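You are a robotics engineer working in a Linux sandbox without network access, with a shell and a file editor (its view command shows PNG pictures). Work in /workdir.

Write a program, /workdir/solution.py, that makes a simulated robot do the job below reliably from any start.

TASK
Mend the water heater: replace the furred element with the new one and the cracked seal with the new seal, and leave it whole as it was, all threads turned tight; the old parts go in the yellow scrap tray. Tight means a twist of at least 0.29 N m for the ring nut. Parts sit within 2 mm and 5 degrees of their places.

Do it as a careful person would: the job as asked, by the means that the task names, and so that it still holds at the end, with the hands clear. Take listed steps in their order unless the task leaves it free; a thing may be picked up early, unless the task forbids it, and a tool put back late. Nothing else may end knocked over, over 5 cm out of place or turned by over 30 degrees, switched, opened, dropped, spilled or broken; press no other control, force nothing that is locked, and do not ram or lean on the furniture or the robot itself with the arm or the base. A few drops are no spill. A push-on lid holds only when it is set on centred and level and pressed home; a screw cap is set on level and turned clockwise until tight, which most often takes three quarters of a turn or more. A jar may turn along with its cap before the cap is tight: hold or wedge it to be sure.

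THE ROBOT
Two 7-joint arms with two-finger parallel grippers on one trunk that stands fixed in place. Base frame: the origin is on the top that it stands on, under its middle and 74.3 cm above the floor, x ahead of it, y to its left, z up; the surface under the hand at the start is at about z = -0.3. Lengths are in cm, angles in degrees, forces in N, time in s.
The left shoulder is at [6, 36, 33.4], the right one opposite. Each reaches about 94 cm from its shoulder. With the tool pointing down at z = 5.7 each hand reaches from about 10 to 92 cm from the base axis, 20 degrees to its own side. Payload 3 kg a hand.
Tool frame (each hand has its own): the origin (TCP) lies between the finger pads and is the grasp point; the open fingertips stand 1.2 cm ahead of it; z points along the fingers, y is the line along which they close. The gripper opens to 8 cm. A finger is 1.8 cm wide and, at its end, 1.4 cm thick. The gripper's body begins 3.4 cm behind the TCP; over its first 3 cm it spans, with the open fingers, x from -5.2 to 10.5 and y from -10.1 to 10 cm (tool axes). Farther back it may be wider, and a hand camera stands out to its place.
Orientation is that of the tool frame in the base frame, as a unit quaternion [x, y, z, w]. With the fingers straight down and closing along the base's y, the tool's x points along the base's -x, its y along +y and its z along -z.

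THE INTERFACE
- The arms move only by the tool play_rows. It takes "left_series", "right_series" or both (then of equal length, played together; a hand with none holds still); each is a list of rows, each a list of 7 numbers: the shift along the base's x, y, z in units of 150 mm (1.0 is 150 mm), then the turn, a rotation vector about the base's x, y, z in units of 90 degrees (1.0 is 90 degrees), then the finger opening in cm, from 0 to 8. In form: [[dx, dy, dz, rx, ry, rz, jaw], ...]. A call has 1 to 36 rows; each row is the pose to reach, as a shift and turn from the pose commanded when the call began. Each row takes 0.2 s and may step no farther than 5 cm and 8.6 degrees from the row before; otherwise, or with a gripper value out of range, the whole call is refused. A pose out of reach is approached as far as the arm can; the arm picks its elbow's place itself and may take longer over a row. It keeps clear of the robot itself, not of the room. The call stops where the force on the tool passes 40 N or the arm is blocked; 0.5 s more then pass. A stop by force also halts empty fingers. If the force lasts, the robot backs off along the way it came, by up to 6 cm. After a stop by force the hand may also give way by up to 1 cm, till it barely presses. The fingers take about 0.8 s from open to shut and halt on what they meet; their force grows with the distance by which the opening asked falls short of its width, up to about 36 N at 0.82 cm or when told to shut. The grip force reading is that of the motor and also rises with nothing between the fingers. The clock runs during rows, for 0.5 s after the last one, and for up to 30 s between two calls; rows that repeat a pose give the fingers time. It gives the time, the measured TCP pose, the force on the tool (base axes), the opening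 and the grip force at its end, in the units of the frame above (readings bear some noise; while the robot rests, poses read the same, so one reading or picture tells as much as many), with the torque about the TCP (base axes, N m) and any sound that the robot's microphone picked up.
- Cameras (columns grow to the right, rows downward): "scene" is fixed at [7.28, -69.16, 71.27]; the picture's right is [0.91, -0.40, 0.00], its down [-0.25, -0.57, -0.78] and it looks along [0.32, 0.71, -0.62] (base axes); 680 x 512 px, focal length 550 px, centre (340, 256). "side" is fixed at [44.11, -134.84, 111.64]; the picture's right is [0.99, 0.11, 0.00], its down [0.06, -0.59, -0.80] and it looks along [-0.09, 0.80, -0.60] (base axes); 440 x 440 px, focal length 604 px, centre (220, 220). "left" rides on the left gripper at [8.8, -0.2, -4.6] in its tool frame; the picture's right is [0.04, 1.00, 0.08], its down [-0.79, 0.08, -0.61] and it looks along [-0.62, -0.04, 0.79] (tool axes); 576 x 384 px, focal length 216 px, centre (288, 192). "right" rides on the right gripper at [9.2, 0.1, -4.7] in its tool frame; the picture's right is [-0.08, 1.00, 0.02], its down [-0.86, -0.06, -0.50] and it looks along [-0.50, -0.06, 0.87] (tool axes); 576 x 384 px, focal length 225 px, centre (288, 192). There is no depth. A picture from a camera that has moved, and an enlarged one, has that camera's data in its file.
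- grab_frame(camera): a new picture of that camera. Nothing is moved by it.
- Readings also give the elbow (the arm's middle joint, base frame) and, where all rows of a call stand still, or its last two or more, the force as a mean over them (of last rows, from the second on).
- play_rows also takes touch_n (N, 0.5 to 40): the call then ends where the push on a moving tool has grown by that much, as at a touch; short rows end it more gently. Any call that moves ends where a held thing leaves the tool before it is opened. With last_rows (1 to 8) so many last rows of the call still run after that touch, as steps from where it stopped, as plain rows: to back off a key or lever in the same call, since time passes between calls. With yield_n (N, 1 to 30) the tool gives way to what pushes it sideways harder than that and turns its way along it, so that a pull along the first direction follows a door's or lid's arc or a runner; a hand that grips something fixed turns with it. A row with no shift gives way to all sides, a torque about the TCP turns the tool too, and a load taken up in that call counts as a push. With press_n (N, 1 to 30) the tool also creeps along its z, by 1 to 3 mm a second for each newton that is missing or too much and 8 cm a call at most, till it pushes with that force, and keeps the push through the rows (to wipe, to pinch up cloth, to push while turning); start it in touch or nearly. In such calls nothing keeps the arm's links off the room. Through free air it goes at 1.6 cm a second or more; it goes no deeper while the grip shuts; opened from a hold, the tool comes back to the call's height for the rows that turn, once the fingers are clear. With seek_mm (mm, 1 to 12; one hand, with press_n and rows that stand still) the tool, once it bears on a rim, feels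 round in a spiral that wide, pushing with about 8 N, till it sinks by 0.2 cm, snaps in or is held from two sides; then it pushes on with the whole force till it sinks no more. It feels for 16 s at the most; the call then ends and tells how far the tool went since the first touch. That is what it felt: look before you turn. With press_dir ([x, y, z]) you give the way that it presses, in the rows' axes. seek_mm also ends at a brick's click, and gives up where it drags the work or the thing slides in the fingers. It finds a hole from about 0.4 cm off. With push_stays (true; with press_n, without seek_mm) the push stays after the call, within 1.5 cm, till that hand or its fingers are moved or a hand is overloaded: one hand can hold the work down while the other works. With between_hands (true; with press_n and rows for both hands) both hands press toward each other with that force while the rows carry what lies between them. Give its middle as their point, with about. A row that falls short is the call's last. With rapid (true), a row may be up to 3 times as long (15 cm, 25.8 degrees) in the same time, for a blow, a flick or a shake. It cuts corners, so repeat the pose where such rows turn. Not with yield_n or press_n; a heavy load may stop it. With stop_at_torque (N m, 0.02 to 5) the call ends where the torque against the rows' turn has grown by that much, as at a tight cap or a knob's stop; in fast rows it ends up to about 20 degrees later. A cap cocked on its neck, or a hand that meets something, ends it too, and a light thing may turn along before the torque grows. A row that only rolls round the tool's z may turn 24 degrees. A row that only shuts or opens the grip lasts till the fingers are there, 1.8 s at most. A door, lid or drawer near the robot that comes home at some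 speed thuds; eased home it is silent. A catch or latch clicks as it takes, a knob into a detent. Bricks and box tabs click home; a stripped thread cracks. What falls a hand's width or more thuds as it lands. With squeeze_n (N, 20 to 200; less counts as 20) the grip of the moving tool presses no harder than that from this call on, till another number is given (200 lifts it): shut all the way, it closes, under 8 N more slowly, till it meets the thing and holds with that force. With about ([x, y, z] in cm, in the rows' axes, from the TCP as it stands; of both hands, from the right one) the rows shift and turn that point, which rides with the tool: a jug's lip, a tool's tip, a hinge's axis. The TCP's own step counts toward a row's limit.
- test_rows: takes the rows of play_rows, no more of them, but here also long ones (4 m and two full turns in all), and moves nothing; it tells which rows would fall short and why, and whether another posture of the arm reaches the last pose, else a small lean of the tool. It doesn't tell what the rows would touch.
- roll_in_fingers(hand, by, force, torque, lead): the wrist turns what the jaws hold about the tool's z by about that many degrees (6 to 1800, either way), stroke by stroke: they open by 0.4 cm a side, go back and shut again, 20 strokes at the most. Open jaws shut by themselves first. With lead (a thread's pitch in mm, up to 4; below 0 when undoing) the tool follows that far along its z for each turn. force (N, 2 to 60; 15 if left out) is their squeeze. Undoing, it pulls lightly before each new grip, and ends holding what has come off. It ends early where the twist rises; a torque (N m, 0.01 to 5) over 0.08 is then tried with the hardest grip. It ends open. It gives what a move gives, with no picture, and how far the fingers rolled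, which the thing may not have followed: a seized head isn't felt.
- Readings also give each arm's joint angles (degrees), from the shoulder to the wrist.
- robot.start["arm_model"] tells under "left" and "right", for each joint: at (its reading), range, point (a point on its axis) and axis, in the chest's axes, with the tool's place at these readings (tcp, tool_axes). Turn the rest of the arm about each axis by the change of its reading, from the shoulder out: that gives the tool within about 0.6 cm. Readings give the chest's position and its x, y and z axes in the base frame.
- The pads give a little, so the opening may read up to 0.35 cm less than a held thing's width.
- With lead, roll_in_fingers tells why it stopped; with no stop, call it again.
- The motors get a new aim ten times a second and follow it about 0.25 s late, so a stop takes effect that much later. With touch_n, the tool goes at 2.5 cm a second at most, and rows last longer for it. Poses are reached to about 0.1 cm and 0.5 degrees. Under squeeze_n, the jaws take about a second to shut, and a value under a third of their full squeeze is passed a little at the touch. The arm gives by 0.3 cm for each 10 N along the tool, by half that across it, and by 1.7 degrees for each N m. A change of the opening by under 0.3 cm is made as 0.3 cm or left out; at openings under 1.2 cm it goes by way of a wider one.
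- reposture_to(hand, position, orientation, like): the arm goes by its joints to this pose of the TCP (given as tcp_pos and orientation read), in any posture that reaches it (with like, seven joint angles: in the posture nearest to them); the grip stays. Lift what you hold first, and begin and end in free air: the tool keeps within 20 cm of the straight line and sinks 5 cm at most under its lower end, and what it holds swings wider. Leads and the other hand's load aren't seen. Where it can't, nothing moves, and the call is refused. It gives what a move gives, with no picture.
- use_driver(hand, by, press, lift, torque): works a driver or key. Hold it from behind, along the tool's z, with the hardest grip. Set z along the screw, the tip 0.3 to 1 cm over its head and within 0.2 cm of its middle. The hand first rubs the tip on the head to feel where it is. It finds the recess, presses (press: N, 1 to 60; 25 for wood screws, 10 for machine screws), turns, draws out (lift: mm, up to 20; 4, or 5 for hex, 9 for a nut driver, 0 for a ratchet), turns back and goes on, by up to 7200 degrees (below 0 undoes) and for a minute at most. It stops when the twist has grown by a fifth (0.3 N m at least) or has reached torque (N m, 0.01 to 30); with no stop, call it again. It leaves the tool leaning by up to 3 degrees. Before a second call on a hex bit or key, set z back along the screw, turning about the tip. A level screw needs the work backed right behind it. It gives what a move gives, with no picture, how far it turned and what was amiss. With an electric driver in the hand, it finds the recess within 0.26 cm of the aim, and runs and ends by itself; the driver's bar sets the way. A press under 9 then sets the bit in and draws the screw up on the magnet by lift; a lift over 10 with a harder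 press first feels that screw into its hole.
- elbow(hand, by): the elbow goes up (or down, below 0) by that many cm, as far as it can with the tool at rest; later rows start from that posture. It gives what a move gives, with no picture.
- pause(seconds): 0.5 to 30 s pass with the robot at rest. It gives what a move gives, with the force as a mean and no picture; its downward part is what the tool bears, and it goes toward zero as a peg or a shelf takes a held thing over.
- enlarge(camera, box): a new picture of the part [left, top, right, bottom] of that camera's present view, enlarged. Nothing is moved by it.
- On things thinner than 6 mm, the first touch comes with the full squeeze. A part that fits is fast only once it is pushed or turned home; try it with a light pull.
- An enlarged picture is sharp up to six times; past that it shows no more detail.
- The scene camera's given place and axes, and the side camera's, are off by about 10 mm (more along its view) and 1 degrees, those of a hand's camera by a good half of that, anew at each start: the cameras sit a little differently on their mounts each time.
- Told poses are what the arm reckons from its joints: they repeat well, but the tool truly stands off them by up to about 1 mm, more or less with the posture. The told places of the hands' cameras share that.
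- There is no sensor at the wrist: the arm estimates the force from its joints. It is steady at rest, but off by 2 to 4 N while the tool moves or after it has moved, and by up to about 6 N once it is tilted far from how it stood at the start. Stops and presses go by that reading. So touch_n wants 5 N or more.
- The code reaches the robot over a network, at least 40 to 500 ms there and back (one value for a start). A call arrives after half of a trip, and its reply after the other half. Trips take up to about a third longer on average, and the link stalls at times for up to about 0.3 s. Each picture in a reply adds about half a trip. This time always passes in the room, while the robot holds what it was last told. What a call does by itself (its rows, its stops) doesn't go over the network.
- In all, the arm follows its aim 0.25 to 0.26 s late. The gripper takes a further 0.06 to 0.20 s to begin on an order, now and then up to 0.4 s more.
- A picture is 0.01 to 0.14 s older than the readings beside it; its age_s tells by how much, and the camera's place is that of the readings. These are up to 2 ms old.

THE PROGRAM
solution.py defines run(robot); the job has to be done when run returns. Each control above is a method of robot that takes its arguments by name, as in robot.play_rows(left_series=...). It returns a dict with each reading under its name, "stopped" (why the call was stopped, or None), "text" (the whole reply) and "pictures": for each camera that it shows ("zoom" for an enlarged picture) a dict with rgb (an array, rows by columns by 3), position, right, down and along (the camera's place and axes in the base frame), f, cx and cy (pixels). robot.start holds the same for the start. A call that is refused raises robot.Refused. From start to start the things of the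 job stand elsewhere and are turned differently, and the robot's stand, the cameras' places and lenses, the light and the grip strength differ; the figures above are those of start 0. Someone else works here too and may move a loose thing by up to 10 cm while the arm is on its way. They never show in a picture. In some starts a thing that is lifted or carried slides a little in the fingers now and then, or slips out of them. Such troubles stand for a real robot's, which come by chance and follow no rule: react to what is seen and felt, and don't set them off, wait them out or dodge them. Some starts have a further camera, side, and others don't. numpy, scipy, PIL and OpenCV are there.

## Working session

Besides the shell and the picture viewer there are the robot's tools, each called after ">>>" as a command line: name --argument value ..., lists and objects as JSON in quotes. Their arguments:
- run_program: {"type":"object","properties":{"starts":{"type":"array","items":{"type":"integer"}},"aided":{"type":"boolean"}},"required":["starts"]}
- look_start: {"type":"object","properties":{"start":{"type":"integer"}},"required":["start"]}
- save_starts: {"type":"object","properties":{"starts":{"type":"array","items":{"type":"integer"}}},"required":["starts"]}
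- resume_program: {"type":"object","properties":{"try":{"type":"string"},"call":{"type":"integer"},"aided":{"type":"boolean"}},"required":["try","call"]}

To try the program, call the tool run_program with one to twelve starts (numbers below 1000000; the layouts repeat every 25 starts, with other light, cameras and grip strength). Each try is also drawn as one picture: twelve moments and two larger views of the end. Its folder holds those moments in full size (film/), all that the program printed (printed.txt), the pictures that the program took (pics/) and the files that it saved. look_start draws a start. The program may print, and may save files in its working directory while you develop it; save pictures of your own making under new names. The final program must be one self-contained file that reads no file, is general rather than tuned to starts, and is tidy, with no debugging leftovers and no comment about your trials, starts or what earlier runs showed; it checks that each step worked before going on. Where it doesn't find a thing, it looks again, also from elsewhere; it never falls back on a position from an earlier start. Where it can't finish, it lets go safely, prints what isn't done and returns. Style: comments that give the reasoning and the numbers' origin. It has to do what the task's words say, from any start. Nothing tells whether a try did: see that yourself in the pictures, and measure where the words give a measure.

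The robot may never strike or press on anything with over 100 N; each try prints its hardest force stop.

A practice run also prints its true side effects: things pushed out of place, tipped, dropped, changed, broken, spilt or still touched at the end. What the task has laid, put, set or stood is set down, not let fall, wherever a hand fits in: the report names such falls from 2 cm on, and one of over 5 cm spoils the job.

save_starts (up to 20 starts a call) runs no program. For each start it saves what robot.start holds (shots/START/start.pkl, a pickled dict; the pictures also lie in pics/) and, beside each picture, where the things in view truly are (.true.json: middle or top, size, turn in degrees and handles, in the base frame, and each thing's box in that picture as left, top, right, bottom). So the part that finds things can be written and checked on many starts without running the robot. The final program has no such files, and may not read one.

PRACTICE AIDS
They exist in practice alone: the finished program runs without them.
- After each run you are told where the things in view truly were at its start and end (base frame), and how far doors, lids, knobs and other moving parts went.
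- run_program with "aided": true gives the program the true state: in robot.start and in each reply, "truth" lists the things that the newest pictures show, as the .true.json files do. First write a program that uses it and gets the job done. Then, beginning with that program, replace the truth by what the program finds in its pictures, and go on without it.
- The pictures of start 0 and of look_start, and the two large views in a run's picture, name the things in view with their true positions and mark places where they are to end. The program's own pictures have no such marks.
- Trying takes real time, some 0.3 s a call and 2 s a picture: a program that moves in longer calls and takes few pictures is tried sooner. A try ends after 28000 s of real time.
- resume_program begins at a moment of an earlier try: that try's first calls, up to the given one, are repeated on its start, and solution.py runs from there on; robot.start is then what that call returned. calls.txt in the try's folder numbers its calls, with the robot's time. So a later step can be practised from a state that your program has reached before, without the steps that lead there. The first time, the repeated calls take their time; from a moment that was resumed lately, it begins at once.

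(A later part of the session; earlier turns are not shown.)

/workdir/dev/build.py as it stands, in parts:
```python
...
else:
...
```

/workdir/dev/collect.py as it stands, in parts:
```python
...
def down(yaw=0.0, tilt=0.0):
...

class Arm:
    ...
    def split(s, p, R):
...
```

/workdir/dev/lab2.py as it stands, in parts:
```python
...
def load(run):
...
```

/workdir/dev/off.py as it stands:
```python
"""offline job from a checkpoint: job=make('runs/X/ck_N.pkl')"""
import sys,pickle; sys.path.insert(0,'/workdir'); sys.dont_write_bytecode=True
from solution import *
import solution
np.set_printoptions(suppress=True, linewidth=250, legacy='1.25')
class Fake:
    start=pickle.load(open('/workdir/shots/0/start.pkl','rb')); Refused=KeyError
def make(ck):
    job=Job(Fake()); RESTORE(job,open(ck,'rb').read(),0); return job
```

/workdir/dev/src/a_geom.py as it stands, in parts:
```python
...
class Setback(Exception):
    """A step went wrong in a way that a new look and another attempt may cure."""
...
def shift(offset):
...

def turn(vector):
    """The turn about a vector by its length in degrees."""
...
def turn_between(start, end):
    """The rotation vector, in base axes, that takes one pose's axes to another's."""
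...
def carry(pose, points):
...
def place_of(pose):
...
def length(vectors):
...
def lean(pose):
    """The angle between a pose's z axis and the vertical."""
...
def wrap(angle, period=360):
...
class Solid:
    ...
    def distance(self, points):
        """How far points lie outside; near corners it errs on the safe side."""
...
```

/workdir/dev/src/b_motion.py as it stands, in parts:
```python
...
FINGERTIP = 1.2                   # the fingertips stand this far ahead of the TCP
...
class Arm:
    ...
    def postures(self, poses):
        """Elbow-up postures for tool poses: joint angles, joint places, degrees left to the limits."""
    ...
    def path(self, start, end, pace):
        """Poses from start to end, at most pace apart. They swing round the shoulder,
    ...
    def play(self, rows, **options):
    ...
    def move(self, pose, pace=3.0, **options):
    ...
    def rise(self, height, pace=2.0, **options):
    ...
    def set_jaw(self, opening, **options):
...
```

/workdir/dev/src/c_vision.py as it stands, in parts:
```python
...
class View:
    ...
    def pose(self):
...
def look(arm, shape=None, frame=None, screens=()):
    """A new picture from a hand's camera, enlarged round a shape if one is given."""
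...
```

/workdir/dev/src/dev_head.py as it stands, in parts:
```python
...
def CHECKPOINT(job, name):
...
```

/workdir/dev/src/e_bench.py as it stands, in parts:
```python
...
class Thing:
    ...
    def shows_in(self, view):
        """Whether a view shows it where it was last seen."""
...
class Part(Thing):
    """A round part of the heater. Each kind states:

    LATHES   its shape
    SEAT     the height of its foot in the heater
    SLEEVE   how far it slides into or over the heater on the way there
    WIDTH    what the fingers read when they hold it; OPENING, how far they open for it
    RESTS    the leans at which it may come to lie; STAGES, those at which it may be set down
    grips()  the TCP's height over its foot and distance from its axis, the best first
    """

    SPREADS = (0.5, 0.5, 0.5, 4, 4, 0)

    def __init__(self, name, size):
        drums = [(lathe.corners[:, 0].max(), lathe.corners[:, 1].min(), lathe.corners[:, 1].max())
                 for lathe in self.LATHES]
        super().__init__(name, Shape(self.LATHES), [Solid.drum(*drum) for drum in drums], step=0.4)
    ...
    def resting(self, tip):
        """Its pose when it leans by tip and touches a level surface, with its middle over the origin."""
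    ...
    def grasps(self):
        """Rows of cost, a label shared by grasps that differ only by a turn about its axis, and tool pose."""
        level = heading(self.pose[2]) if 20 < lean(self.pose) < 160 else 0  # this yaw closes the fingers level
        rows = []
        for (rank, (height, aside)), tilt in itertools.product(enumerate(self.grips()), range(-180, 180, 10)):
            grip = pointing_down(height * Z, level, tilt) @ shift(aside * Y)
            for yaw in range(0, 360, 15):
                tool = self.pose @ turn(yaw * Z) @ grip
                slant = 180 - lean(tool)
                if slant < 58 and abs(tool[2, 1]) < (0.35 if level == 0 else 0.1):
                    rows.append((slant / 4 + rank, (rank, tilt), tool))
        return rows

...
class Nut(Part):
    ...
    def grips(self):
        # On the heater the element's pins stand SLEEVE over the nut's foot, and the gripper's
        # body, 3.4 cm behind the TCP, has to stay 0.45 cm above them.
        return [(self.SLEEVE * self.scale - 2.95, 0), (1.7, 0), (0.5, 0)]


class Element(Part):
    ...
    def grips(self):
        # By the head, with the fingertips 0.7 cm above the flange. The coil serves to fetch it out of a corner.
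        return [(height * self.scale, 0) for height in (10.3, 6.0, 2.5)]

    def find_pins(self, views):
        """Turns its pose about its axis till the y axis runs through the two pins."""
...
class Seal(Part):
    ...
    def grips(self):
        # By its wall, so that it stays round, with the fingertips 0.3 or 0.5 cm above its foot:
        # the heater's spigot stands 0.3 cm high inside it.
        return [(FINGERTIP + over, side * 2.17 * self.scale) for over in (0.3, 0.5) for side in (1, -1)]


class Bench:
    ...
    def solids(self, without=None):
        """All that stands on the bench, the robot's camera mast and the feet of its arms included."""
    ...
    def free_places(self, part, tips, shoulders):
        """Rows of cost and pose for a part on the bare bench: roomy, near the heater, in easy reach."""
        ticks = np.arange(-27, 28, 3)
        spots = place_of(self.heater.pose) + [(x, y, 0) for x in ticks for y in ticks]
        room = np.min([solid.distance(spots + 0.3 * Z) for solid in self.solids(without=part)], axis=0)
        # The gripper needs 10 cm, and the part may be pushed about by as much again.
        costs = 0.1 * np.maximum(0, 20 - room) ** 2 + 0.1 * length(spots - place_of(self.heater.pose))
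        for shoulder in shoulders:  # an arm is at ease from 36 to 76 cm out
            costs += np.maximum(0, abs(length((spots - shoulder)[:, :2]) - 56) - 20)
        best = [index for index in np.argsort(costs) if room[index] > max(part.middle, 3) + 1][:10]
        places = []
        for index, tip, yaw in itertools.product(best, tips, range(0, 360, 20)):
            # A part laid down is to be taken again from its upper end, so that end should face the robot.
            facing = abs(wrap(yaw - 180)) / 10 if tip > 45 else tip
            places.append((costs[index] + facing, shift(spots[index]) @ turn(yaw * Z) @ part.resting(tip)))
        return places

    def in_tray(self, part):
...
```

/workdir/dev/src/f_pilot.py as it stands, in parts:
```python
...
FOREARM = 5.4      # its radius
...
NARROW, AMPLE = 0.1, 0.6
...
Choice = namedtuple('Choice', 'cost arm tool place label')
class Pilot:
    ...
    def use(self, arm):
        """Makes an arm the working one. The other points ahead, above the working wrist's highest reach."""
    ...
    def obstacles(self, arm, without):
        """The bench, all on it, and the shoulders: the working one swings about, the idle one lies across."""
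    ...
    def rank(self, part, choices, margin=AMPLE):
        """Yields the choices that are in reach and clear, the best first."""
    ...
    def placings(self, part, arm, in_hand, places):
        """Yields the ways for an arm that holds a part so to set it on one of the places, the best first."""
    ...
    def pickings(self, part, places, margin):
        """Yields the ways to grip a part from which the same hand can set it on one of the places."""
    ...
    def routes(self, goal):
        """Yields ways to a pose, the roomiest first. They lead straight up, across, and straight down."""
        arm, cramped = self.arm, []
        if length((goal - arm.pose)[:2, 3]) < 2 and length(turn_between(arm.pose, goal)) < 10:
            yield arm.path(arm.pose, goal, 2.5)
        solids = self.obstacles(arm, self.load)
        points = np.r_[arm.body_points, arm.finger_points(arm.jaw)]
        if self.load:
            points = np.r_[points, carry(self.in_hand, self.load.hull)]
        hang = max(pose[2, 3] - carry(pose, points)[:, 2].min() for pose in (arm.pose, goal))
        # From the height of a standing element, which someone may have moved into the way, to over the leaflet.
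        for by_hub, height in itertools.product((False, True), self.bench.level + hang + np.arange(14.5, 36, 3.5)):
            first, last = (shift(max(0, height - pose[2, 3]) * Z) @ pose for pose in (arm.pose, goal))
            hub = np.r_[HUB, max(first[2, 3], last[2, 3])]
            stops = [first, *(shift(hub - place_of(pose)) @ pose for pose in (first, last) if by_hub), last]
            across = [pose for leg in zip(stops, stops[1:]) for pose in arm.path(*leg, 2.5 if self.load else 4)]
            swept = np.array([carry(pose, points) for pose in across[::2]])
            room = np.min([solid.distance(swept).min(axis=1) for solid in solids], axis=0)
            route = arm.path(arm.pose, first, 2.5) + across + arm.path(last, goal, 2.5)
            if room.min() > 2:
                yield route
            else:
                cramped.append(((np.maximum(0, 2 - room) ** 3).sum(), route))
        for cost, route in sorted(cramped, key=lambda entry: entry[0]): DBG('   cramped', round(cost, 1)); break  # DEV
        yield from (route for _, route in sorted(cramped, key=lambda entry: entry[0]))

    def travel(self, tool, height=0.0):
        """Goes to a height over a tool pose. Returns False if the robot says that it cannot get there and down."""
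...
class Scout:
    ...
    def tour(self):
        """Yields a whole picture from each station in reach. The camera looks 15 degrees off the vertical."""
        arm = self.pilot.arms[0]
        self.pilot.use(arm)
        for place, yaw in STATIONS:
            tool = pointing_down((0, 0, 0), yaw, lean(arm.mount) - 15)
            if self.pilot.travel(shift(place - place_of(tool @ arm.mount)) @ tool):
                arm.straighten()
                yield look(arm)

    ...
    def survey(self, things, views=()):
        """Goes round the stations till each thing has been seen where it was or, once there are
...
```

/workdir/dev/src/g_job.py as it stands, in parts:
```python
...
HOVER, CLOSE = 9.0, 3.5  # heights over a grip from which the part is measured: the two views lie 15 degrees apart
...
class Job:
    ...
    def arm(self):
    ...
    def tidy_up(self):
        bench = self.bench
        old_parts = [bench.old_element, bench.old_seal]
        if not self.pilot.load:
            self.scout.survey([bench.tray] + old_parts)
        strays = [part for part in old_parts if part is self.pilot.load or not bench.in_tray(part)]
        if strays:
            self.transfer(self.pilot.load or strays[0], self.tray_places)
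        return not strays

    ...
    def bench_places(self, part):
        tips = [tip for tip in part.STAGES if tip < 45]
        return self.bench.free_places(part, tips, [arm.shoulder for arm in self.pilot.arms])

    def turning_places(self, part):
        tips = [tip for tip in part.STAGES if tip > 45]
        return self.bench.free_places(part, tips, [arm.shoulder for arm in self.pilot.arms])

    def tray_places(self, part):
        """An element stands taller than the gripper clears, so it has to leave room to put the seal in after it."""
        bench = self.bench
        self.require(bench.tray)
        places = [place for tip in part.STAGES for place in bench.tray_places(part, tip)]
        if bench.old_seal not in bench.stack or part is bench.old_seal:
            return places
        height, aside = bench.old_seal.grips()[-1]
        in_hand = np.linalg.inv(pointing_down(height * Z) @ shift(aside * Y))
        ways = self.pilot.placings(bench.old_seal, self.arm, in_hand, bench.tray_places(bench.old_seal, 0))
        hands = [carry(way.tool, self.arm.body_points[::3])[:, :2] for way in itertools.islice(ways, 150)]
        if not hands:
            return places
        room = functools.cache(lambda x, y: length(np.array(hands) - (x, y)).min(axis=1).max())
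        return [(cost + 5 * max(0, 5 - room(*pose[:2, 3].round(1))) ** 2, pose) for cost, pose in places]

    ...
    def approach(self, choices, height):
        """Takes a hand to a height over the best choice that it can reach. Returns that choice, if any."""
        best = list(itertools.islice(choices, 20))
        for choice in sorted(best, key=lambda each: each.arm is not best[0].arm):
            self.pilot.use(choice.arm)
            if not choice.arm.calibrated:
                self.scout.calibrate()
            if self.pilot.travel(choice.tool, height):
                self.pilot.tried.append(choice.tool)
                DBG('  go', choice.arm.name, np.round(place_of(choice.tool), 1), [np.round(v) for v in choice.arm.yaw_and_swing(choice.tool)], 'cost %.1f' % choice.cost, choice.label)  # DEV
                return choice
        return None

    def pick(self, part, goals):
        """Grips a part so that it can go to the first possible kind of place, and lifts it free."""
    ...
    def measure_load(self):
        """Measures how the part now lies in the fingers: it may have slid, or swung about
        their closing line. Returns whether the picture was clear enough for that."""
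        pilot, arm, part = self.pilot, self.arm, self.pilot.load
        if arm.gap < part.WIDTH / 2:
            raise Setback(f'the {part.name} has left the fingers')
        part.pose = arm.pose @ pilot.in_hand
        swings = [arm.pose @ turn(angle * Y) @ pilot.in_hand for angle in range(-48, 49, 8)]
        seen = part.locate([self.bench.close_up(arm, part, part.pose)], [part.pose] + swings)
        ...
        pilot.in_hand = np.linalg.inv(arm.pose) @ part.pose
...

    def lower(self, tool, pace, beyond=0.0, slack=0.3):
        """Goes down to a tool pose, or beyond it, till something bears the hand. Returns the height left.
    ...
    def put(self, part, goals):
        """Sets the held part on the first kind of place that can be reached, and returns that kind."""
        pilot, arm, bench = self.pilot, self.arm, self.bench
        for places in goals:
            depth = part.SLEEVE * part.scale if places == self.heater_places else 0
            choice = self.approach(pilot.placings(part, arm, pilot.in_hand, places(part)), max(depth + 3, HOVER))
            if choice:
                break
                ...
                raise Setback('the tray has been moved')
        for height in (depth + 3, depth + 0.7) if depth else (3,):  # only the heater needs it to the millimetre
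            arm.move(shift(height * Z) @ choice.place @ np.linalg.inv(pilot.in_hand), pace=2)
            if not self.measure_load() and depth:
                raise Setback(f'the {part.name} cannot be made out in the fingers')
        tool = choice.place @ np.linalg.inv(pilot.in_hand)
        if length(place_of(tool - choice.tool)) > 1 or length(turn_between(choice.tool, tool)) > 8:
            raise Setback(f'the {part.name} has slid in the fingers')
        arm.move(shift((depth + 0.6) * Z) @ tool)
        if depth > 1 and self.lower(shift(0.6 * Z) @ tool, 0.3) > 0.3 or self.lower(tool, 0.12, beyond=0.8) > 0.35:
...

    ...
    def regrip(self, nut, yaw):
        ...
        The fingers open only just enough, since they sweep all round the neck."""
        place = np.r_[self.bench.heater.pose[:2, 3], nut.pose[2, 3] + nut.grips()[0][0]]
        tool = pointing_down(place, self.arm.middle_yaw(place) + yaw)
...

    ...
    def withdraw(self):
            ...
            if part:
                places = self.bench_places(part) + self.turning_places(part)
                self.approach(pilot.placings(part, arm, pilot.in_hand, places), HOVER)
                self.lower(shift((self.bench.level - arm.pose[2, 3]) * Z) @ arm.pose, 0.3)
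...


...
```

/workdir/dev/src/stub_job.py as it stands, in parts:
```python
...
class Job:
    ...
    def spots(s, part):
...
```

>>> resume_program --try "061_start126" --call 214 --aided true

```text
start 126: the program ran to its end; ended at 416 s after 47 calls; force stops 0; side effects: wj ht element is still touched; wj ht leaflet is still touched; picture: runs/064_start126/film.png
truly, at the start (base frame, cm): new seal middle [13.5, -6.8, 0.4], turned 48.0 degrees; new element middle [20.0, -21.5, 6.2], turned 8.0 degrees; ring nut middle [36.1, 6.6, 12.5], turned -93.0 degrees; furred element middle [36.1, 6.6, 10.9], turned -93.0 degrees; yellow scrap tray top [27.0, 28.3, 0.3], turned -78.0 degrees; leaflet middle [57.2, 28.9, 13.2], turned -96.0 degrees; yellow scrap tray middle [27.0, 28.3, 1.5], turned -78.0 degrees; element stand middle [39.5, -20.6, 4.7], turned -76.0 degrees
truly, at the end (base frame, cm): new seal middle [36.2, 6.7, 12.8], turned -177.0 degrees; new element middle [57.5, -14.4, 18.9], turned 174.0 degrees; ring nut middle [21.6, 4.4, 1.6], turned -131.0 degrees; furred element middle [31.6, 31.1, 6.7], turned -58.0 degrees; cracked seal middle [23.9, 31.7, 0.8], turned -59.0 degrees; yellow scrap tray top [27.0, 28.3, 0.3], turned -78.0 degrees; element stand middle [39.5, -20.6, 4.7], turned -76.0 degrees; leaflet middle [57.2, 28.9, 13.2], turned -96.0 degrees
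CRASH ^^^^^^^^^^^^^^^
  File "solution.py", line 1147, in travel
    self.arm.follow(route)
    ~~~~~~~~~~~~~~~^^^^^^^
  File "solution.py", line 353, in follow
    if self.play(self.rows(start, part + part[-1:]), **options):  # the repeated row lets it settle
       ~~~~~~~~~^^^^^^^^^^^^^^^^^^^^^^^^^^^^^^^^^^^^^^^^^^^^^^^
  File "solution.py", line 334, in play
    return self.outcome(reply)
           ~~~~~~~~~~~~^^^^^^^
  File "solution.py", line 343, in outcome
    raise Setback(stop.split(';')[0])
<run_path>.Setback: stopped in row 7 (left hand): the arm was blocked (hand on something outside)

[416 8] end elbow (51.11, 404.3) press : 35 N
```

```bash
cd /workdir; grep -v "saw#" runs/064_start126/log.txt | cut -c1-170 | head -70
```

```text
[342 5]    straighten right [-46. -30.  44. 132.  21.  71. -13.] [  2. -21.   2. 133.   1.  67.   4.]
[388 7]   go left [ 19.9 -21.5  10.8] [-105.0, array([ -0., -30.,   0.])] cost 19.6 (0, -30)
[395 7]       l [20.06, -21.53, 10.8] F [-0.4, -2.2, 1.6] T -0.12 gap 5.5 0.1 [ 28  36  38 130 -47  -1  -1] [6.0]   
[395 7]    lower False -0.01
[398 7]       l [20.01, -21.44, 12.78] F [-1.5, -4.9, -1.6] T -0.43 gap 2.9 26.7 [ 24  35  44 131 -46   2  -2] [25]   
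[398 7]    in hand [-0.08 -0.02  0.02] [ 0.2 -0.3 -0.1]
[416 8]       l [58.36, -9.96, 19.67] F [-4.4, -4.2, 0.5] T -0.01 gap 2.9 27.0 [-14  47  57 108  35  27  74] [] the arm was blocked (h ['the left wrist leant on something
CRASH Traceback (most recent call last):
  File "solution.py", line 1668, in run
    try: job = Job(Spy(robot)); CK and RESTORE(job, *CK); PATCH(job); job.run()
                                                                      ~~~~~~~^^
  File "solution.py", line 1651, in go
    job.pick(e,[job.turning_places]); job.measure_load(); job.put(e,[job.turning_places])
                                                          ~~~~~~~^^^^^^^^^^^^^^^^^^^^^^^^
  File "solution.py", line 1509, in put
    choice = self.approach(pilot.placings(part, arm, pilot.in_hand, places(part)), max(depth + 3, HOVER))
  File "solution.py", line 1426, in approach
    if self.pilot.travel(choice.tool, height):
       ~~~~~~~~~~~~~~~~~^^^^^^^^^^^^^^^^^^^^^
  File "solution.py", line 1147, in travel
    self.arm.follow(route)
    ~~~~~~~~~~~~~~~^^^^^^^
  File "solution.py", line 353, in follow
    if self.play(self.rows(start, part + part[-1:]), **options):  # the repeated row lets it settle
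       ~~~~~~~~~^^^^^^^^^^^^^^^^^^^^^^^^^^^^^^^^^^^^^^^^^^^^^^^
  File "solution.py", line 334, in play
    return self.outcome(reply)
           ~~~~~~~~~~~~^^^^^^^
  File "solution.py", line 343, in outcome
    raise Setback(stop.split(';')[0])
<run_path>.Setback: stopped in row 7 (left hand): the arm was blocked (hand on something outside)

[416 8] end elbow (51.11, 404.3) press : 35 N
```

```bash
cd /workdir; rm -f /tmp/m.png; python3 -c "
from PIL import Image
im=Image.open('runs/064_start126/film.png'); im.crop((0,400,1280,1000)).save('/tmp/m.png')"; tail -5 runs/064_start126/calls.txt | cut -c1-200
```

```text
257 399.4 s test_rows
258 404.3 s play_rows
259 409.3 s play_rows
260 414.3 s play_rows
261 416.1 s play_rows
```

View /tmp/m.png

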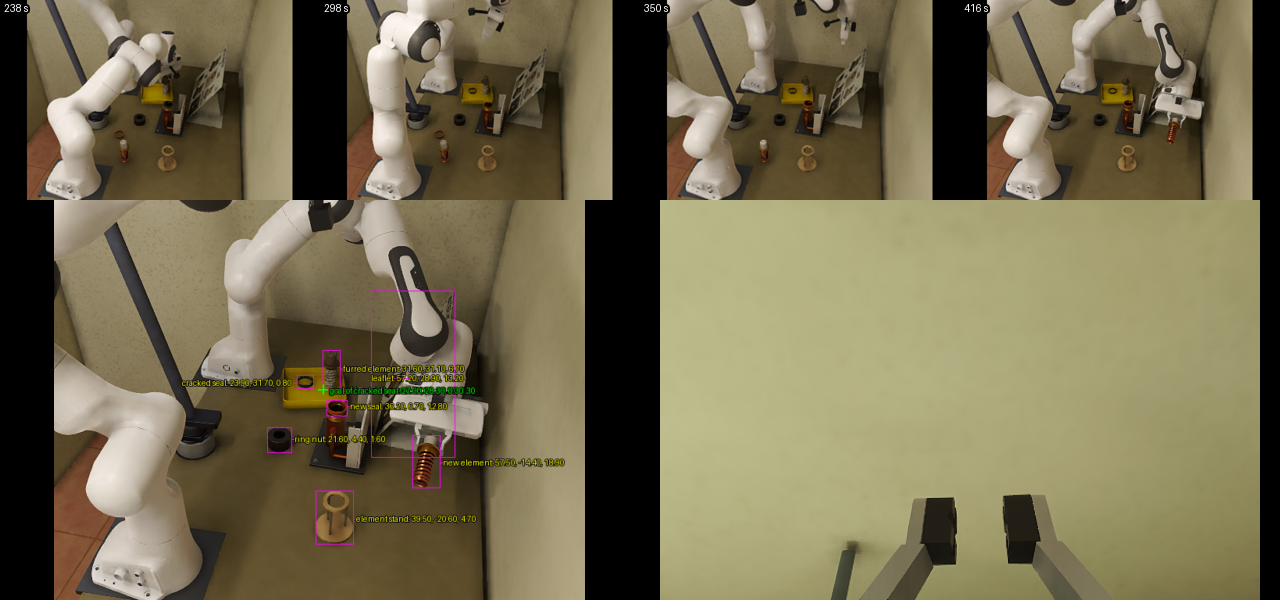

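```bash
cd /workdir; python3 dev/build.py; cat > /tmp/map.py <<'E'
import sys,time; sys.path.insert(0,'dev')
from off import *
job=make(sys.argv[1]); b=job.bench; P=job.pilot
part=getattr(b,sys.argv[2]); b.new_seal.found=b.new_element.found=b.stand.found=b.nut.found=False; part.found=True
for y in range(-36,13,8):
    row=''
    for x in range(10,27,4):
        part.pose=shift((x,y,b.level))
        if min(s.distance(np.array([x,y,0.5])) for s in b.solids(part))<1.5: row+='    #    '; continue
        ch=next(P.rank(part,[Choice(c,P.arms[0],t,part.pose,l) for c,l,t in part.grasps() if l[0] in (0,2)]),None)
        row+=' %3.0f/%-4d'%(ch.cost,ch.label[1]) if ch else '    -    '
    print('%4d'%y,row)
E
python3 /tmp/map.py runs/061_start126/ck_214.pkl new_seal; cat > /tmp/e.py <<'E'
import sys; sys.path.insert(0,'dev'); from ed import sub
sub('b_motion','''joint angles, joint places, degrees left to the limits."""''','''joint angles, points in the forearm, degrees left to the limits."""''')
sub('b_motion','''        return joints, points, np.where(''','''        wrist_sides = [points[:, 5] + side * axes[:, 5] for side in (-5, 5)]
        forearms = np.stack([*np.linspace(points[:, 3], points[:, 5], 6), *wrist_sides], 1)
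        return joints, forearms, np.where(''')
sub('f_pilot','''for choice, joints, points, spare in''','''for choice, joints, forearm, spare in''')
sub('f_pilot','''(np.linspace(points[3], points[5], 6), solids)''','''(forearm, solids)''')
sub('f_pilot','''            swept = np.array([carry(pose, points) for pose in across[::2]])
            room = np.min([solid.distance(swept).min(axis=1) for solid in solids], axis=0)
''','''            hands, forearms = np.array([carry(pose, points) for pose in across[::2]]), arm.postures(across[::2])[1]
            room = np.min([solid.distance(hands).min(axis=1) for solid in solids]
                          + [solid.distance(forearms).min(axis=1) - FOREARM for solid in self.bench.solids()], axis=0)
''')
E
python3 /tmp/e.py; python3 dev/build.py; python3 /tmp/map.py runs/061_start126/ck_214.pkl new_seal
```

```text
1656 lines
 -36     #        #        -      25/50    15/50  
 -28     #        #      33/50    18/50    15/40  
 -20   24/50    18/50    15/50    13/10     4/10  
 -12   10/0      5/0      1/0      1/0      3/0   
  -4   16/50     6/-10    1/0      1/0      0/0   
   4   11/-20    0/0      0/0      0/0      2/0   
  12    0/0      0/0      1/0      1/0      5/0   
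1659 lines
 -36     #        #        -      25/50    15/50  
 -28     #        #      33/50    18/50    15/40  
 -20   24/50    18/50    15/50    13/10     4/10  
 -12   17/40     6/10     1/0      1/0      3/0   
  -4   16/50     6/10     1/0      1/0      0/0   
   4   11/-20    0/0      0/0      0/0      2/0   
  12    0/0      0/0      1/0      1/0      5/0   
```

```bash
cd /workdir; cat > /tmp/e.py <<'E'
import sys; sys.path.insert(0,'dev'); from ed import sub
sub('f_pilot','''for solid in self.bench.solids()], axis=0)''','''for solid in things], axis=0)''')
sub('f_pilot','''        solids = self.obstacles(arm, self.load)
        points''','''        solids, things = self.obstacles(arm, self.load), self.bench.solids(self.load)
        points''')
E
python3 /tmp/e.py; cat > /tmp/p.py <<'E'
def PATCH(job):
    b,P=job.bench,job.pilot; e=b.new_element
    rank=P.rank
    P.rank=lambda part,choices,margin=AMPLE: rank(part,[c for c in choices if c.arm.name=='right'],margin)
    def go():
        job.pick(e,[job.bench_places]); job.measure_load(); job.put(e,[job.bench_places])
        job.pick(e,[job.turning_places]); job.measure_load(); job.put(e,[job.turning_places])
        CHECKPOINT(job,'fit the new element')
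        for k in range(2):
            job.pick(e,[job.bench_places]); job.measure_load()
            start=job.arm.pose
            for h in (4,4,4,4):
                job.arm.rise(h); job.measure_load()
            job.robot.pause(seconds=5); job.measure_load()
            for a in (30,-30,30,-30):
                job.arm.move(shift((0,-a/4,0))@job.arm.pose@turn(a*Z),pace=2.5); job.measure_load()
            job.put(e,[job.turning_places,job.bench_places])
    job.run=go
E
python3 dev/build.py /tmp/p.py runs/061_start126/ck_214.pkl
```

```text
1678 lines
```

>>> resume_program --try "061_start126" --call 214 --aided true

```text
start 126: the program ran to its end; ended at 393 s after 38 calls; force stops 0; side effects: none; picture: runs/065_start126/film.png
truly, at the start (base frame, cm): new seal middle [13.5, -6.8, 0.4], turned 48.0 degrees; new element middle [20.0, -21.5, 6.2], turned 8.0 degrees; ring nut middle [36.1, 6.6, 12.5], turned -93.0 degrees; furred element middle [36.1, 6.6, 10.9], turned -93.0 degrees; yellow scrap tray top [27.0, 28.3, 0.3], turned -78.0 degrees; leaflet middle [57.2, 28.9, 13.2], turned -96.0 degrees; yellow scrap tray middle [27.0, 28.3, 1.5], turned -78.0 degrees; element stand middle [39.5, -20.6, 4.7], turned -76.0 degrees
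truly, at the end (base frame, cm): new seal middle [36.2, 6.7, 12.8], turned -177.0 degrees; new element middle [61.7, -4.6, 2.6], turned 155.0 degrees; ring nut middle [21.6, 4.4, 1.6], turned -131.0 degrees; furred element middle [31.6, 31.1, 6.7], turned -58.0 degrees; cracked seal middle [23.9, 31.7, 0.8], turned -59.0 degrees; yellow scrap tray top [27.0, 28.3, 0.3], turned -78.0 degrees; element stand middle [39.5, -20.6, 4.7], turned -76.0 degrees
CRASH ~~~~~~~~~~~~^^^^^^^^^^^^^^^^^^^^^
  File "solution.py", line 1150, in travel
    self.arm.follow(route)
    ~~~~~~~~~~~~~~~^^^^^^^
  File "solution.py", line 355, in follow
    if self.play(self.rows(start, part + part[-1:]), **options):  # the repeated row lets it settle
       ~~~~~~~~~^^^^^^^^^^^^^^^^^^^^^^^^^^^^^^^^^^^^^^^^^^^^^^^
  File "solution.py", line 336, in play
    return self.outcome(reply)
           ~~~~~~~~~~~~^^^^^^^
  File "solution.py", line 345, in outcome
    raise Setback(stop.split(';')[0])
<run_path>.Setback: stopped in row 6 (right hand): the held thing left the tool

[393 12] end elbow (36.2, 392.9) press None
```

```bash
cd /workdir; grep -v "saw#" runs/065_start126/log.txt | cut -c1-150 | head -70
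```

```text
[339 2]   go right [ 19.9 -21.5  10.8] [45.0, array([-0., 50.,  0.])] cost 14.9 (0, 50)
[348 4]       r [20.06, -21.5, 10.74] F [-1.4, 4.1, -0.2] T 0.48 gap 5.5 0.1 [-11   6  55 157  -5  69   5] [6.0]   
[348 4]    lower False -0.04
[351 4]       r [20.01, -21.47, 12.73] F [-1.1, 3.2, -3.0] T 0.33 gap 2.88 27.3 [-11   0  57 158   1  73   0] [25]   
[351 5]    in hand [-0.03 -0.05 -0.12] [ 0.2 -0.5  0.3]
[359 5]   go right [ 60.2 -14.4  10.8] [147.0, array([-1., 51.,  0.])] cost 5.6 None
[360 5]    in hand [0.12 0.02 0.07] [-0.1  0.3 -0.2]
[364 5]       r [60.23, -14.33, 10.75] F [-0.6, -0.6, -1.1] T -0.21 gap 2.88 27.3 [ -10   33   42  125 -101   61  -42] [6.0] the force on the tool   
[364 5]    lower True -0.03
[381 11]   go right [ 60.2 -14.4  10.8] [20.0, array([  0., -30.,  -0.])] cost 11.0 (0, -30)
[387 11]       r [60.25, -14.35, 10.98] F [0.0, -0.7, -1.3] T 0.07 gap 5.5 0.1 [ 20  28 -10 121 -97  -8  92] [6.0]   
[387 11]    lower False 0.09
[391 11]       r [60.19, -14.36, 12.99] F [0.3, -0.9, -4.4] T 0.0 gap 2.93 27.0 [ 14  24  -2 128 -76  -5  70] [25]   
[391 11]    in hand [-0.04  0.11  0.02] [-0.3 -0.   0.2]
[393 12]       r [60.21, -14.31, 24.22] F [0.7, -0.7, -1.8] T -0.06 gap 0.0 21.2 [-23   8  41 137 -27   7  23] [] the held thing left th ['heard: thud
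CRASH Traceback (most recent call last):
  File "solution.py", line 1674, in run
    try: job = Job(Spy(robot)); CK and RESTORE(job, *CK); PATCH(job); job.run()
                                                                      ~~~~~~~^^
  File "solution.py", line 1657, in go
    job.pick(e,[job.turning_places]); job.measure_load(); job.put(e,[job.turning_places])
                                                          ~~~~~~~^^^^^^^^^^^^^^^^^^^^^^^^
  File "solution.py", line 1512, in put
    choice = self.approach(pilot.placings(part, arm, pilot.in_hand, places(part)), max(depth + 3, HOVER))
  File "solution.py", line 1429, in approach
    if self.pilot.travel(choice.tool, height):
       ~~~~~~~~~~~~~~~~~^^^^^^^^^^^^^^^^^^^^^
  File "solution.py", line 1150, in travel
    self.arm.follow(route)
    ~~~~~~~~~~~~~~~^^^^^^^
  File "solution.py", line 355, in follow
    if self.play(self.rows(start, part + part[-1:]), **options):  # the repeated row lets it settle
       ~~~~~~~~~^^^^^^^^^^^^^^^^^^^^^^^^^^^^^^^^^^^^^^^^^^^^^^^
  File "solution.py", line 336, in play
    return self.outcome(reply)
           ~~~~~~~~~~~~^^^^^^^
  File "solution.py", line 345, in outcome
    raise Setback(stop.split(';')[0])
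<run_path>.Setback: stopped in row 6 (right hand): the held thing left the tool

[393 12] end elbow (36.2, 392.9) press None
```

```bash
cd /workdir; for f in runs/0[4-6]*/log.txt; do grep -n "left th" $f | grep -v Trying | grep "^[0-9]*:\[" | while IFS= read -r l; do n=${l%%:*}; step=$(head -$n $f | grep "==" | tail -1 | sed 's/.*== //' | cut -c1-26); echo "$(dirname $f | cut -c6-) | $step | $(echo "$l" | sed 's/^[0-9]*://; s/F \[.*gap/gap/; s/\[\] the held.*//; s/  */ /g' | cut -c1-90)"; done; done | tail -40
```

```text
061_start128 | fit the new element call 2 | [455 53] l [24.77, -36.59, 19.28] gap 0.0 19.1 [ 48 54 44 70 -37 70 -43] 
061_start134 | take the ring nut off call | [176 28] r [16.28, -1.39, 16.89] gap 0.25 0.1 [ 44 -16 33 162 17 33 -96] 
063_start128 | fit the new element call 3 | [623 7] r [16.56, -5.62, 19.58] gap 0.0 18.0 [ 45 -30 33 168 18 40 -100] 
063_start128 | fit the new element call 3 | [687 13] r [53.38, -29.1, 21.7] gap 0.0 19.4 [ -63 25 52 128 47 73 -138] 
065_start126 |  | [393 12] r [60.21, -14.31, 24.22] gap 0.0 21.2 [-23 8 41 137 -27 7 23] 
```

```bash
cd /workdir; grep -l "left th" runs/*/log.txt runs/*/printed.txt 2>/dev/null | sed 's/\/[a-z]*.txt//' | sort -u | tr '\n' ' '; echo; ls runs | grep -c .; for f in $(grep -l "left th" runs/0[0-5]*/log.txt); do echo $f; grep -m2 -B1 "left th" $f | cut -c1-190; done | head -40; echo; echo slides; for f in runs/058*/log.txt runs/061*/log.txt; do grep "in hand" $f | python3 -c "
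import sys,re
for l in sys.stdin:
    v=[float(x) for x in re.findall(r'-?\d+\.?\d*',l.split('hand')[1])]
    if max(map(abs,v[:3]))>0.25 or max(map(abs,v[3:]))>2.5: print('$f',l.strip())"; done
```

```text
runs/009_start0 runs/027_start102 runs/061_start128 runs/061_start134 runs/063_start128 runs/065_start126 
118
runs/027_start102/log.txt
  go right [33.7  8.7 14.1] [np.float64(176.0), array([-0., -0.,  0.])] cost 0.7 body 5.3 fing 2.2 spare 42
      t305 r [46.83, 3.81, 23.43] F [0.8, -1.0, 0.4] T 0.02 gap 0.12 0.1 [-22  29  72 119 -34  56 -76] {} the held thing left the tool; the comman ['heard: thud']
  SETBACK stopped in row 10 (right hand): the held thing left the tool [46.83  3.81 23.43]

slides
runs/058_start126/log.txt [254 29]    in hand [-0.01  0.21  0.18] [-4.9  1.3 -0. ]
runs/058_start126/log.txt [262 30]    in hand [ 0.05 -0.07 -0.06] [ 2.6  0.3 -0.1]
runs/058_start126/log.txt [263 31]    in hand [ 1.68 -1.56 -0.82] [ 2.6 34.9 -0.9]
runs/058_start134/log.txt [198 34]    in hand [ 0.21  0.   -0.04] [ 0.5  4.  -0. ]
runs/058_start134/log.txt [214 34]    in hand [ 0.17 -0.09  0.03] [ 1.5  5.8 -0.1]
runs/058_start134/log.txt [241 35]    in hand [ 0.33 -0.07 -0.08] [ 1.3  5.9 -0. ]
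runs/058_start135/log.txt [252 27]    in hand [0.05 0.16 0.19] [-4.9  1.3 -0. ]
runs/058_start138/log.txt [249 31]    in hand [-0.03  0.13  0.33] [-5.   0.9  0. ]
runs/058_start143/log.txt [298 26]    in hand [-0.01  0.09  0.22] [-4.   2.3 -0. ]
runs/061_start126/log.txt [268 35]    in hand [0.07 0.19 0.19] [-3.7  1.4 -0. ]
runs/061_start131/log.txt [266 28]    in hand [0.02 0.16 0.14] [-4.4  1.7  0. ]
runs/061_start138/log.txt [252 29]    in hand [-0.01  0.19  0.27] [-4.9  0.8 -0. ]
runs/061_start143/log.txt [307 25]    in hand [0.08 0.14 0.12] [-4.5  1.4 -0.1]
```

```bash
cd /workdir; cat > /tmp/e.py <<'E'
import sys; sys.path.insert(0,'dev'); from ed import sub
sub('e_bench','''    grips()  the TCP's height over its foot and distance from its axis, the best first''','''    grips()  rows of a cost, the TCP's height over its foot, and its distance from the axis''')
sub('e_bench','''        for (rank, (height, aside)), tilt in itertools.product(enumerate(self.grips()), range(-180, 180, 10)):''',
'''        for (cost, height, aside), tilt in itertools.product(self.grips(), range(-180, 180, 10)):''')
sub('e_bench','''rows.append((slant / 4 + rank, (rank, tilt), tool))''','''rows.append((cost + slant / 4, (height, aside, tilt), tool))''')
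sub('e_bench','''[(self.SLEEVE * self.scale - 2.95, 0), (1.7, 0), (0.5, 0)]''','''[(0, self.SLEEVE * self.scale - 2.95, 0), (1, 1.7, 0), (2, 0.5, 0)]''')
sub('e_bench','''        # By the head, with the fingertips 0.7 cm above the flange. The coil serves to fetch it out of a corner.
        return [(height * self.scale, 0) for height in (10.3, 6.0, 2.5)]
''','''        # By the head, with the fingertips 0.7 cm above the flange. The coil serves to fetch it
        # out of a corner, best near its middle, where it will not swing head down.
        return [(0, 10.3 * self.scale, 0), (2, 6.3 * self.scale, 0), (15, 4.0 * self.scale, 0)]
''')
sub('e_bench','''[(FINGERTIP + over, side * 2.17 * self.scale) for over in (0.3, 0.5) for side in (1, -1)]''',
'''[(cost, FINGERTIP + over, side * 2.17 * self.scale) for cost, over in ((0, 0.3), (2, 0.5)) for side in (1, -1)]''')
sub('g_job','''height, aside = bench.old_seal.grips()[-1]''','''_, height, aside = bench.old_seal.grips()[-1]''')
sub('g_job','''nut.grips()[0][0]''','''nut.grips()[0][1]''')
sub('g_job',''''cost %.1f' % choice.cost, choice.label)''',''''cost %.1f' % choice.cost, choice.label and np.round(choice.label, 1))''')
sub('e_bench','''max(part.middle, 3) + 1][:10]
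        places = []
        for index, tip, yaw in itertools.product(best, tips, range(0, 360, 20)):
            # A part laid down is to be taken again from its upper end, so that end should face the robot.
            facing = abs(wrap(yaw - 180)) / 10 if tip > 45 else tip
            places.append((costs[index] + facing, shift(spots[index]) @ turn(yaw * Z) @ part.resting(tip)))
        return places
''','''max(part.middle, 3) + 1][:12:2]
        return [(costs[index] + abs(tip - tips[0]), shift(spots[index]) @ turn(yaw * Z) @ part.resting(tip))
                for index, tip, yaw in itertools.product(best, tips, range(0, 360, 30))]
''')
sub('f_pilot','''        if self.load:
            points = np.r_[points, carry(self.in_hand, self.load.hull)]
        hang = max(pose[2, 3] - carry(pose, points)[:, 2].min() for pose in (arm.pose, goal))
''','''        hang = max(pose[2, 3] - carry(pose, points)[:, 2].min() for pose in (arm.pose, goal))
        if self.load:
            held = carry(self.in_hand, self.load.hull)
            points, hang = np.r_[points, held], max(hang, length(held[:, ::2]).max())  # it may swing down on the way
''')
sub('g_job','''        tips = [tip for tip in part.STAGES if tip < 45]
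        return self.bench.free_places(part, tips, [arm.shoulder for arm in self.pilot.arms])

    def turning_places(self, part):
        tips = [tip for tip in part.STAGES if tip > 45]
        return self.bench.free_places(part, tips, [arm.shoulder for arm in self.pilot.arms])
''','''        return self.free_places(part, [tip for tip in part.STAGES if tip < 45])

    def turning_places(self, part):
        return self.free_places(part, [tip for tip in part.STAGES if tip > 45])

    def makeshift_places(self, part):
        """Just as it hangs in the fingers, for want of anything better."""
        return self.free_places(part, [lean(self.arm.pose @ self.pilot.in_hand)])

    def free_places(self, part, tips):
        return self.bench.free_places(part, tips, [arm.shoulder for arm in self.pilot.arms])

    def ways_down(self, part, places):
        """The ways to set the held part on a kind of place, the best first. Where it is
        only laid down to be taken anew, it also counts how well it can then be stood up."""
        ways = self.pilot.placings(part, self.arm, self.pilot.in_hand, places(part))
        if places != self.turning_places:
            return ways
        upright = self.bench_places(part)

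        def with_next_grip(way):
            part.pose = way.place
            return way.cost + next((grip.cost for grip in self.pilot.pickings(part, upright, AMPLE)), 100)

        return sorted(itertools.islice(ways, 80), key=with_next_grip)
''')
sub('g_job','''        for places in goals:
            depth = part.SLEEVE * part.scale if places == self.heater_places else 0
            choice = self.approach(pilot.placings(part, arm, pilot.in_hand, places(part)), max(depth + 3, HOVER))
''','''        for places in goals + [self.makeshift_places]:
            depth = part.SLEEVE * part.scale if places == self.heater_places else 0
            choice = self.approach(self.ways_down(part, places), max(depth + 3, HOVER))
''')
sub('g_job','''        for height in (depth + 3, depth + 0.7) if depth else (3,):  # only the heater needs it to the millimetre
            arm.move(shift(height * Z) @ choice.place @ np.linalg.inv(pilot.in_hand), pace=2)
            if not self.measure_load() and depth:
                raise Setback(f'the {part.name} cannot be made out in the fingers')
        tool = choice.place @ np.linalg.inv(pilot.in_hand)
        if length(place_of(tool - choice.tool)) > 1 or length(turn_between(choice.tool, tool)) > 8:
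            raise Setback(f'the {part.name} has slid in the fingers')
''','''        tool = choice.tool
        for height in (max(depth + 3, HOVER), depth + 0.7) if depth else (HOVER,):  # the heater needs a second look
            arm.move(shift(height * Z) @ tool, pace=2)
            if not self.measure_load() and depth:
                raise Setback(f'the {part.name} cannot be made out in the fingers')
            tool = choice.place @ np.linalg.inv(pilot.in_hand)
            if length(place_of(tool - choice.tool)) > 1 or length(turn_between(choice.tool, tool)) > 8:
                raise Setback(f'the {part.name} has slid in the fingers')
''')
sub('g_job','''                places = self.bench_places(part) + self.turning_places(part)
''','''                places = self.bench_places(part) + self.turning_places(part) + self.makeshift_places(part)
''')
E
python3 /tmp/e.py; sed -n '/def put/,/def let_go/p' dev/src/g_job.py
```

```text
    def put(self, part, goals):
        """Sets the held part on the first kind of place that can be reached, and returns that kind."""
        pilot, arm, bench = self.pilot, self.arm, self.bench
        for places in goals + [self.makeshift_places]:
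            depth = part.SLEEVE * part.scale if places == self.heater_places else 0
            choice = self.approach(self.ways_down(part, places), max(depth + 3, HOVER))
            if choice:
                break
        else:
            raise GiveUp(f'there is no place to set the {part.name} down')
        if places == self.tray_places and not bench.tray.shows_in(look(arm)):
            before = bench.tray.pose
            self.scout.survey([bench.tray])
            if not bench.tray.found or length(place_of(bench.tray.pose - before)) > 1:
                raise Setback('the tray has been moved')
        tool = choice.tool
        for height in (max(depth + 3, HOVER), depth + 0.7) if depth else (HOVER,):  # the heater needs a second look
            arm.move(shift(height * Z) @ tool, pace=2)
            if not self.measure_load() and depth:
                raise Setback(f'the {part.name} cannot be made out in the fingers')
            tool = choice.place @ np.linalg.inv(pilot.in_hand)
            if length(place_of(tool - choice.tool)) > 1 or length(turn_between(choice.tool, tool)) > 8:
                raise Setback(f'the {part.name} has slid in the fingers')
        arm.move(shift((depth + 0.6) * Z) @ tool)
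        if depth > 1 and self.lower(shift(0.6 * Z) @ tool, 0.3) > 0.3 or self.lower(tool, 0.12, beyond=0.8) > 0.35:
            raise Setback(f'the {part.name} caught on something on the way down')

        pilot.load, part.pose = None, choice.place
        if places == self.heater_places and isinstance(part, Nut):
            self.screw_down(part)
        self.let_go(part)
        view = bench.close_up(arm, part, part.pose)
        if not part.locate([view], [part.pose]):
            self.lose(part)
            raise Setback(f'the {part.name} did not stay where it was put')
        if places == self.heater_places:
            self.check_seat(part, view)
        return places

    def let_go(self, part):
```

```bash
cd /workdir; cat > /tmp/e.py <<'E'
import sys; sys.path.insert(0,'dev'); from ed import sub
sub('g_job','''        if places == self.tray_places and not bench.tray.shows_in(look(arm)):
            before = bench.tray.pose
            self.scout.survey([bench.tray])
            if not bench.tray.found or length(place_of(bench.tray.pose - before)) > 1:
                raise Setback('the tray has been moved')
''','''        if places == self.tray_places and not bench.tray.shows_in(look(arm)):
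            before = bench.tray.pose
            self.scout.survey([bench.tray])
            if not (bench.tray.found and length(place_of(bench.tray.pose - before)) < 1 and pilot.travel(choice.tool, HOVER)):
                raise Setback('the tray has been moved')
''')
sub('g_job','''        arm.move(shift((depth + 0.6) * Z) @ tool)
        if depth > 1 and self.lower(''','''        above = depth + 0.6 if depth else 3
        arm.move(shift(above * Z) @ tool)
        if above > 1 and self.lower(''')
sub('g_job','range(-48, 49, 8)','range(-96, 97, 8)')
sub('f_pilot','''        arm = self.pilot.arms[0]
        self.pilot.use(arm)
''','''        if not self.pilot.load:
            self.pilot.use(self.pilot.arms[0])
        arm = self.pilot.arm
''')
E
python3 /tmp/e.py; cat > dev/drop.py <<'E'
def PATCH(job):
    """drops each carried part once, somewhere on its way"""
    P=job.pilot; done=set(); rng=np.random.default_rng(int(abs(job.robot.start['pictures']['scene']['rgb'].astype(int).sum()))%100000+globals().get('SEED',0))
    persist=job.persist
    def p2(name,attempt): STATE['name']=name; return persist(name,attempt)
    job.persist=p2
    for arm in P.arms:
        def follow(poses,arm=arm,plain=arm.follow,**o):
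            if P.load and len(poses)>12 and not o and STATE['name'] not in done and any(w in STATE['name'] for w in globals().get('WHICH',[''])):
                done.add(STATE['name']); k=int(rng.integers(3,len(poses)-2))
                if k>10: plain(poses[:k-6]); poses=poses[k-6:]; k=6
                rows=np.array(arm.rows(arm.pose,poses[:k+3])); rows[k-1:,6]=min(8,arm.gap+1.2)
                try: arm.play(rows)
                except Setback: pass
                arm.set_jaw(min(8,arm.gap+1.2)); arm.set_jaw(0); raise Setback('INJECTED drop at %s'%np.round(place_of(arm.pose)))
            return plain(poses,**o)
        arm.follow=follow
E
sed -i 's/if l.startswith((.Trying., .Stopped., .The heater.))/if "INJECTED" not in l and l.startswith(("Trying", "Stopped", "The heater"))/' dev/src/dev_tail.py; tail -2 dev/src/dev_tail.py; python3 dev/build.py dev/drop.py
```

```text
    for l in open('log.txt'):
        if "INJECTED" not in l and l.startswith(("Trying", "Stopped", "The heater")) or '] end ' in l: print(l.strip()[:150])
1696 lines
```

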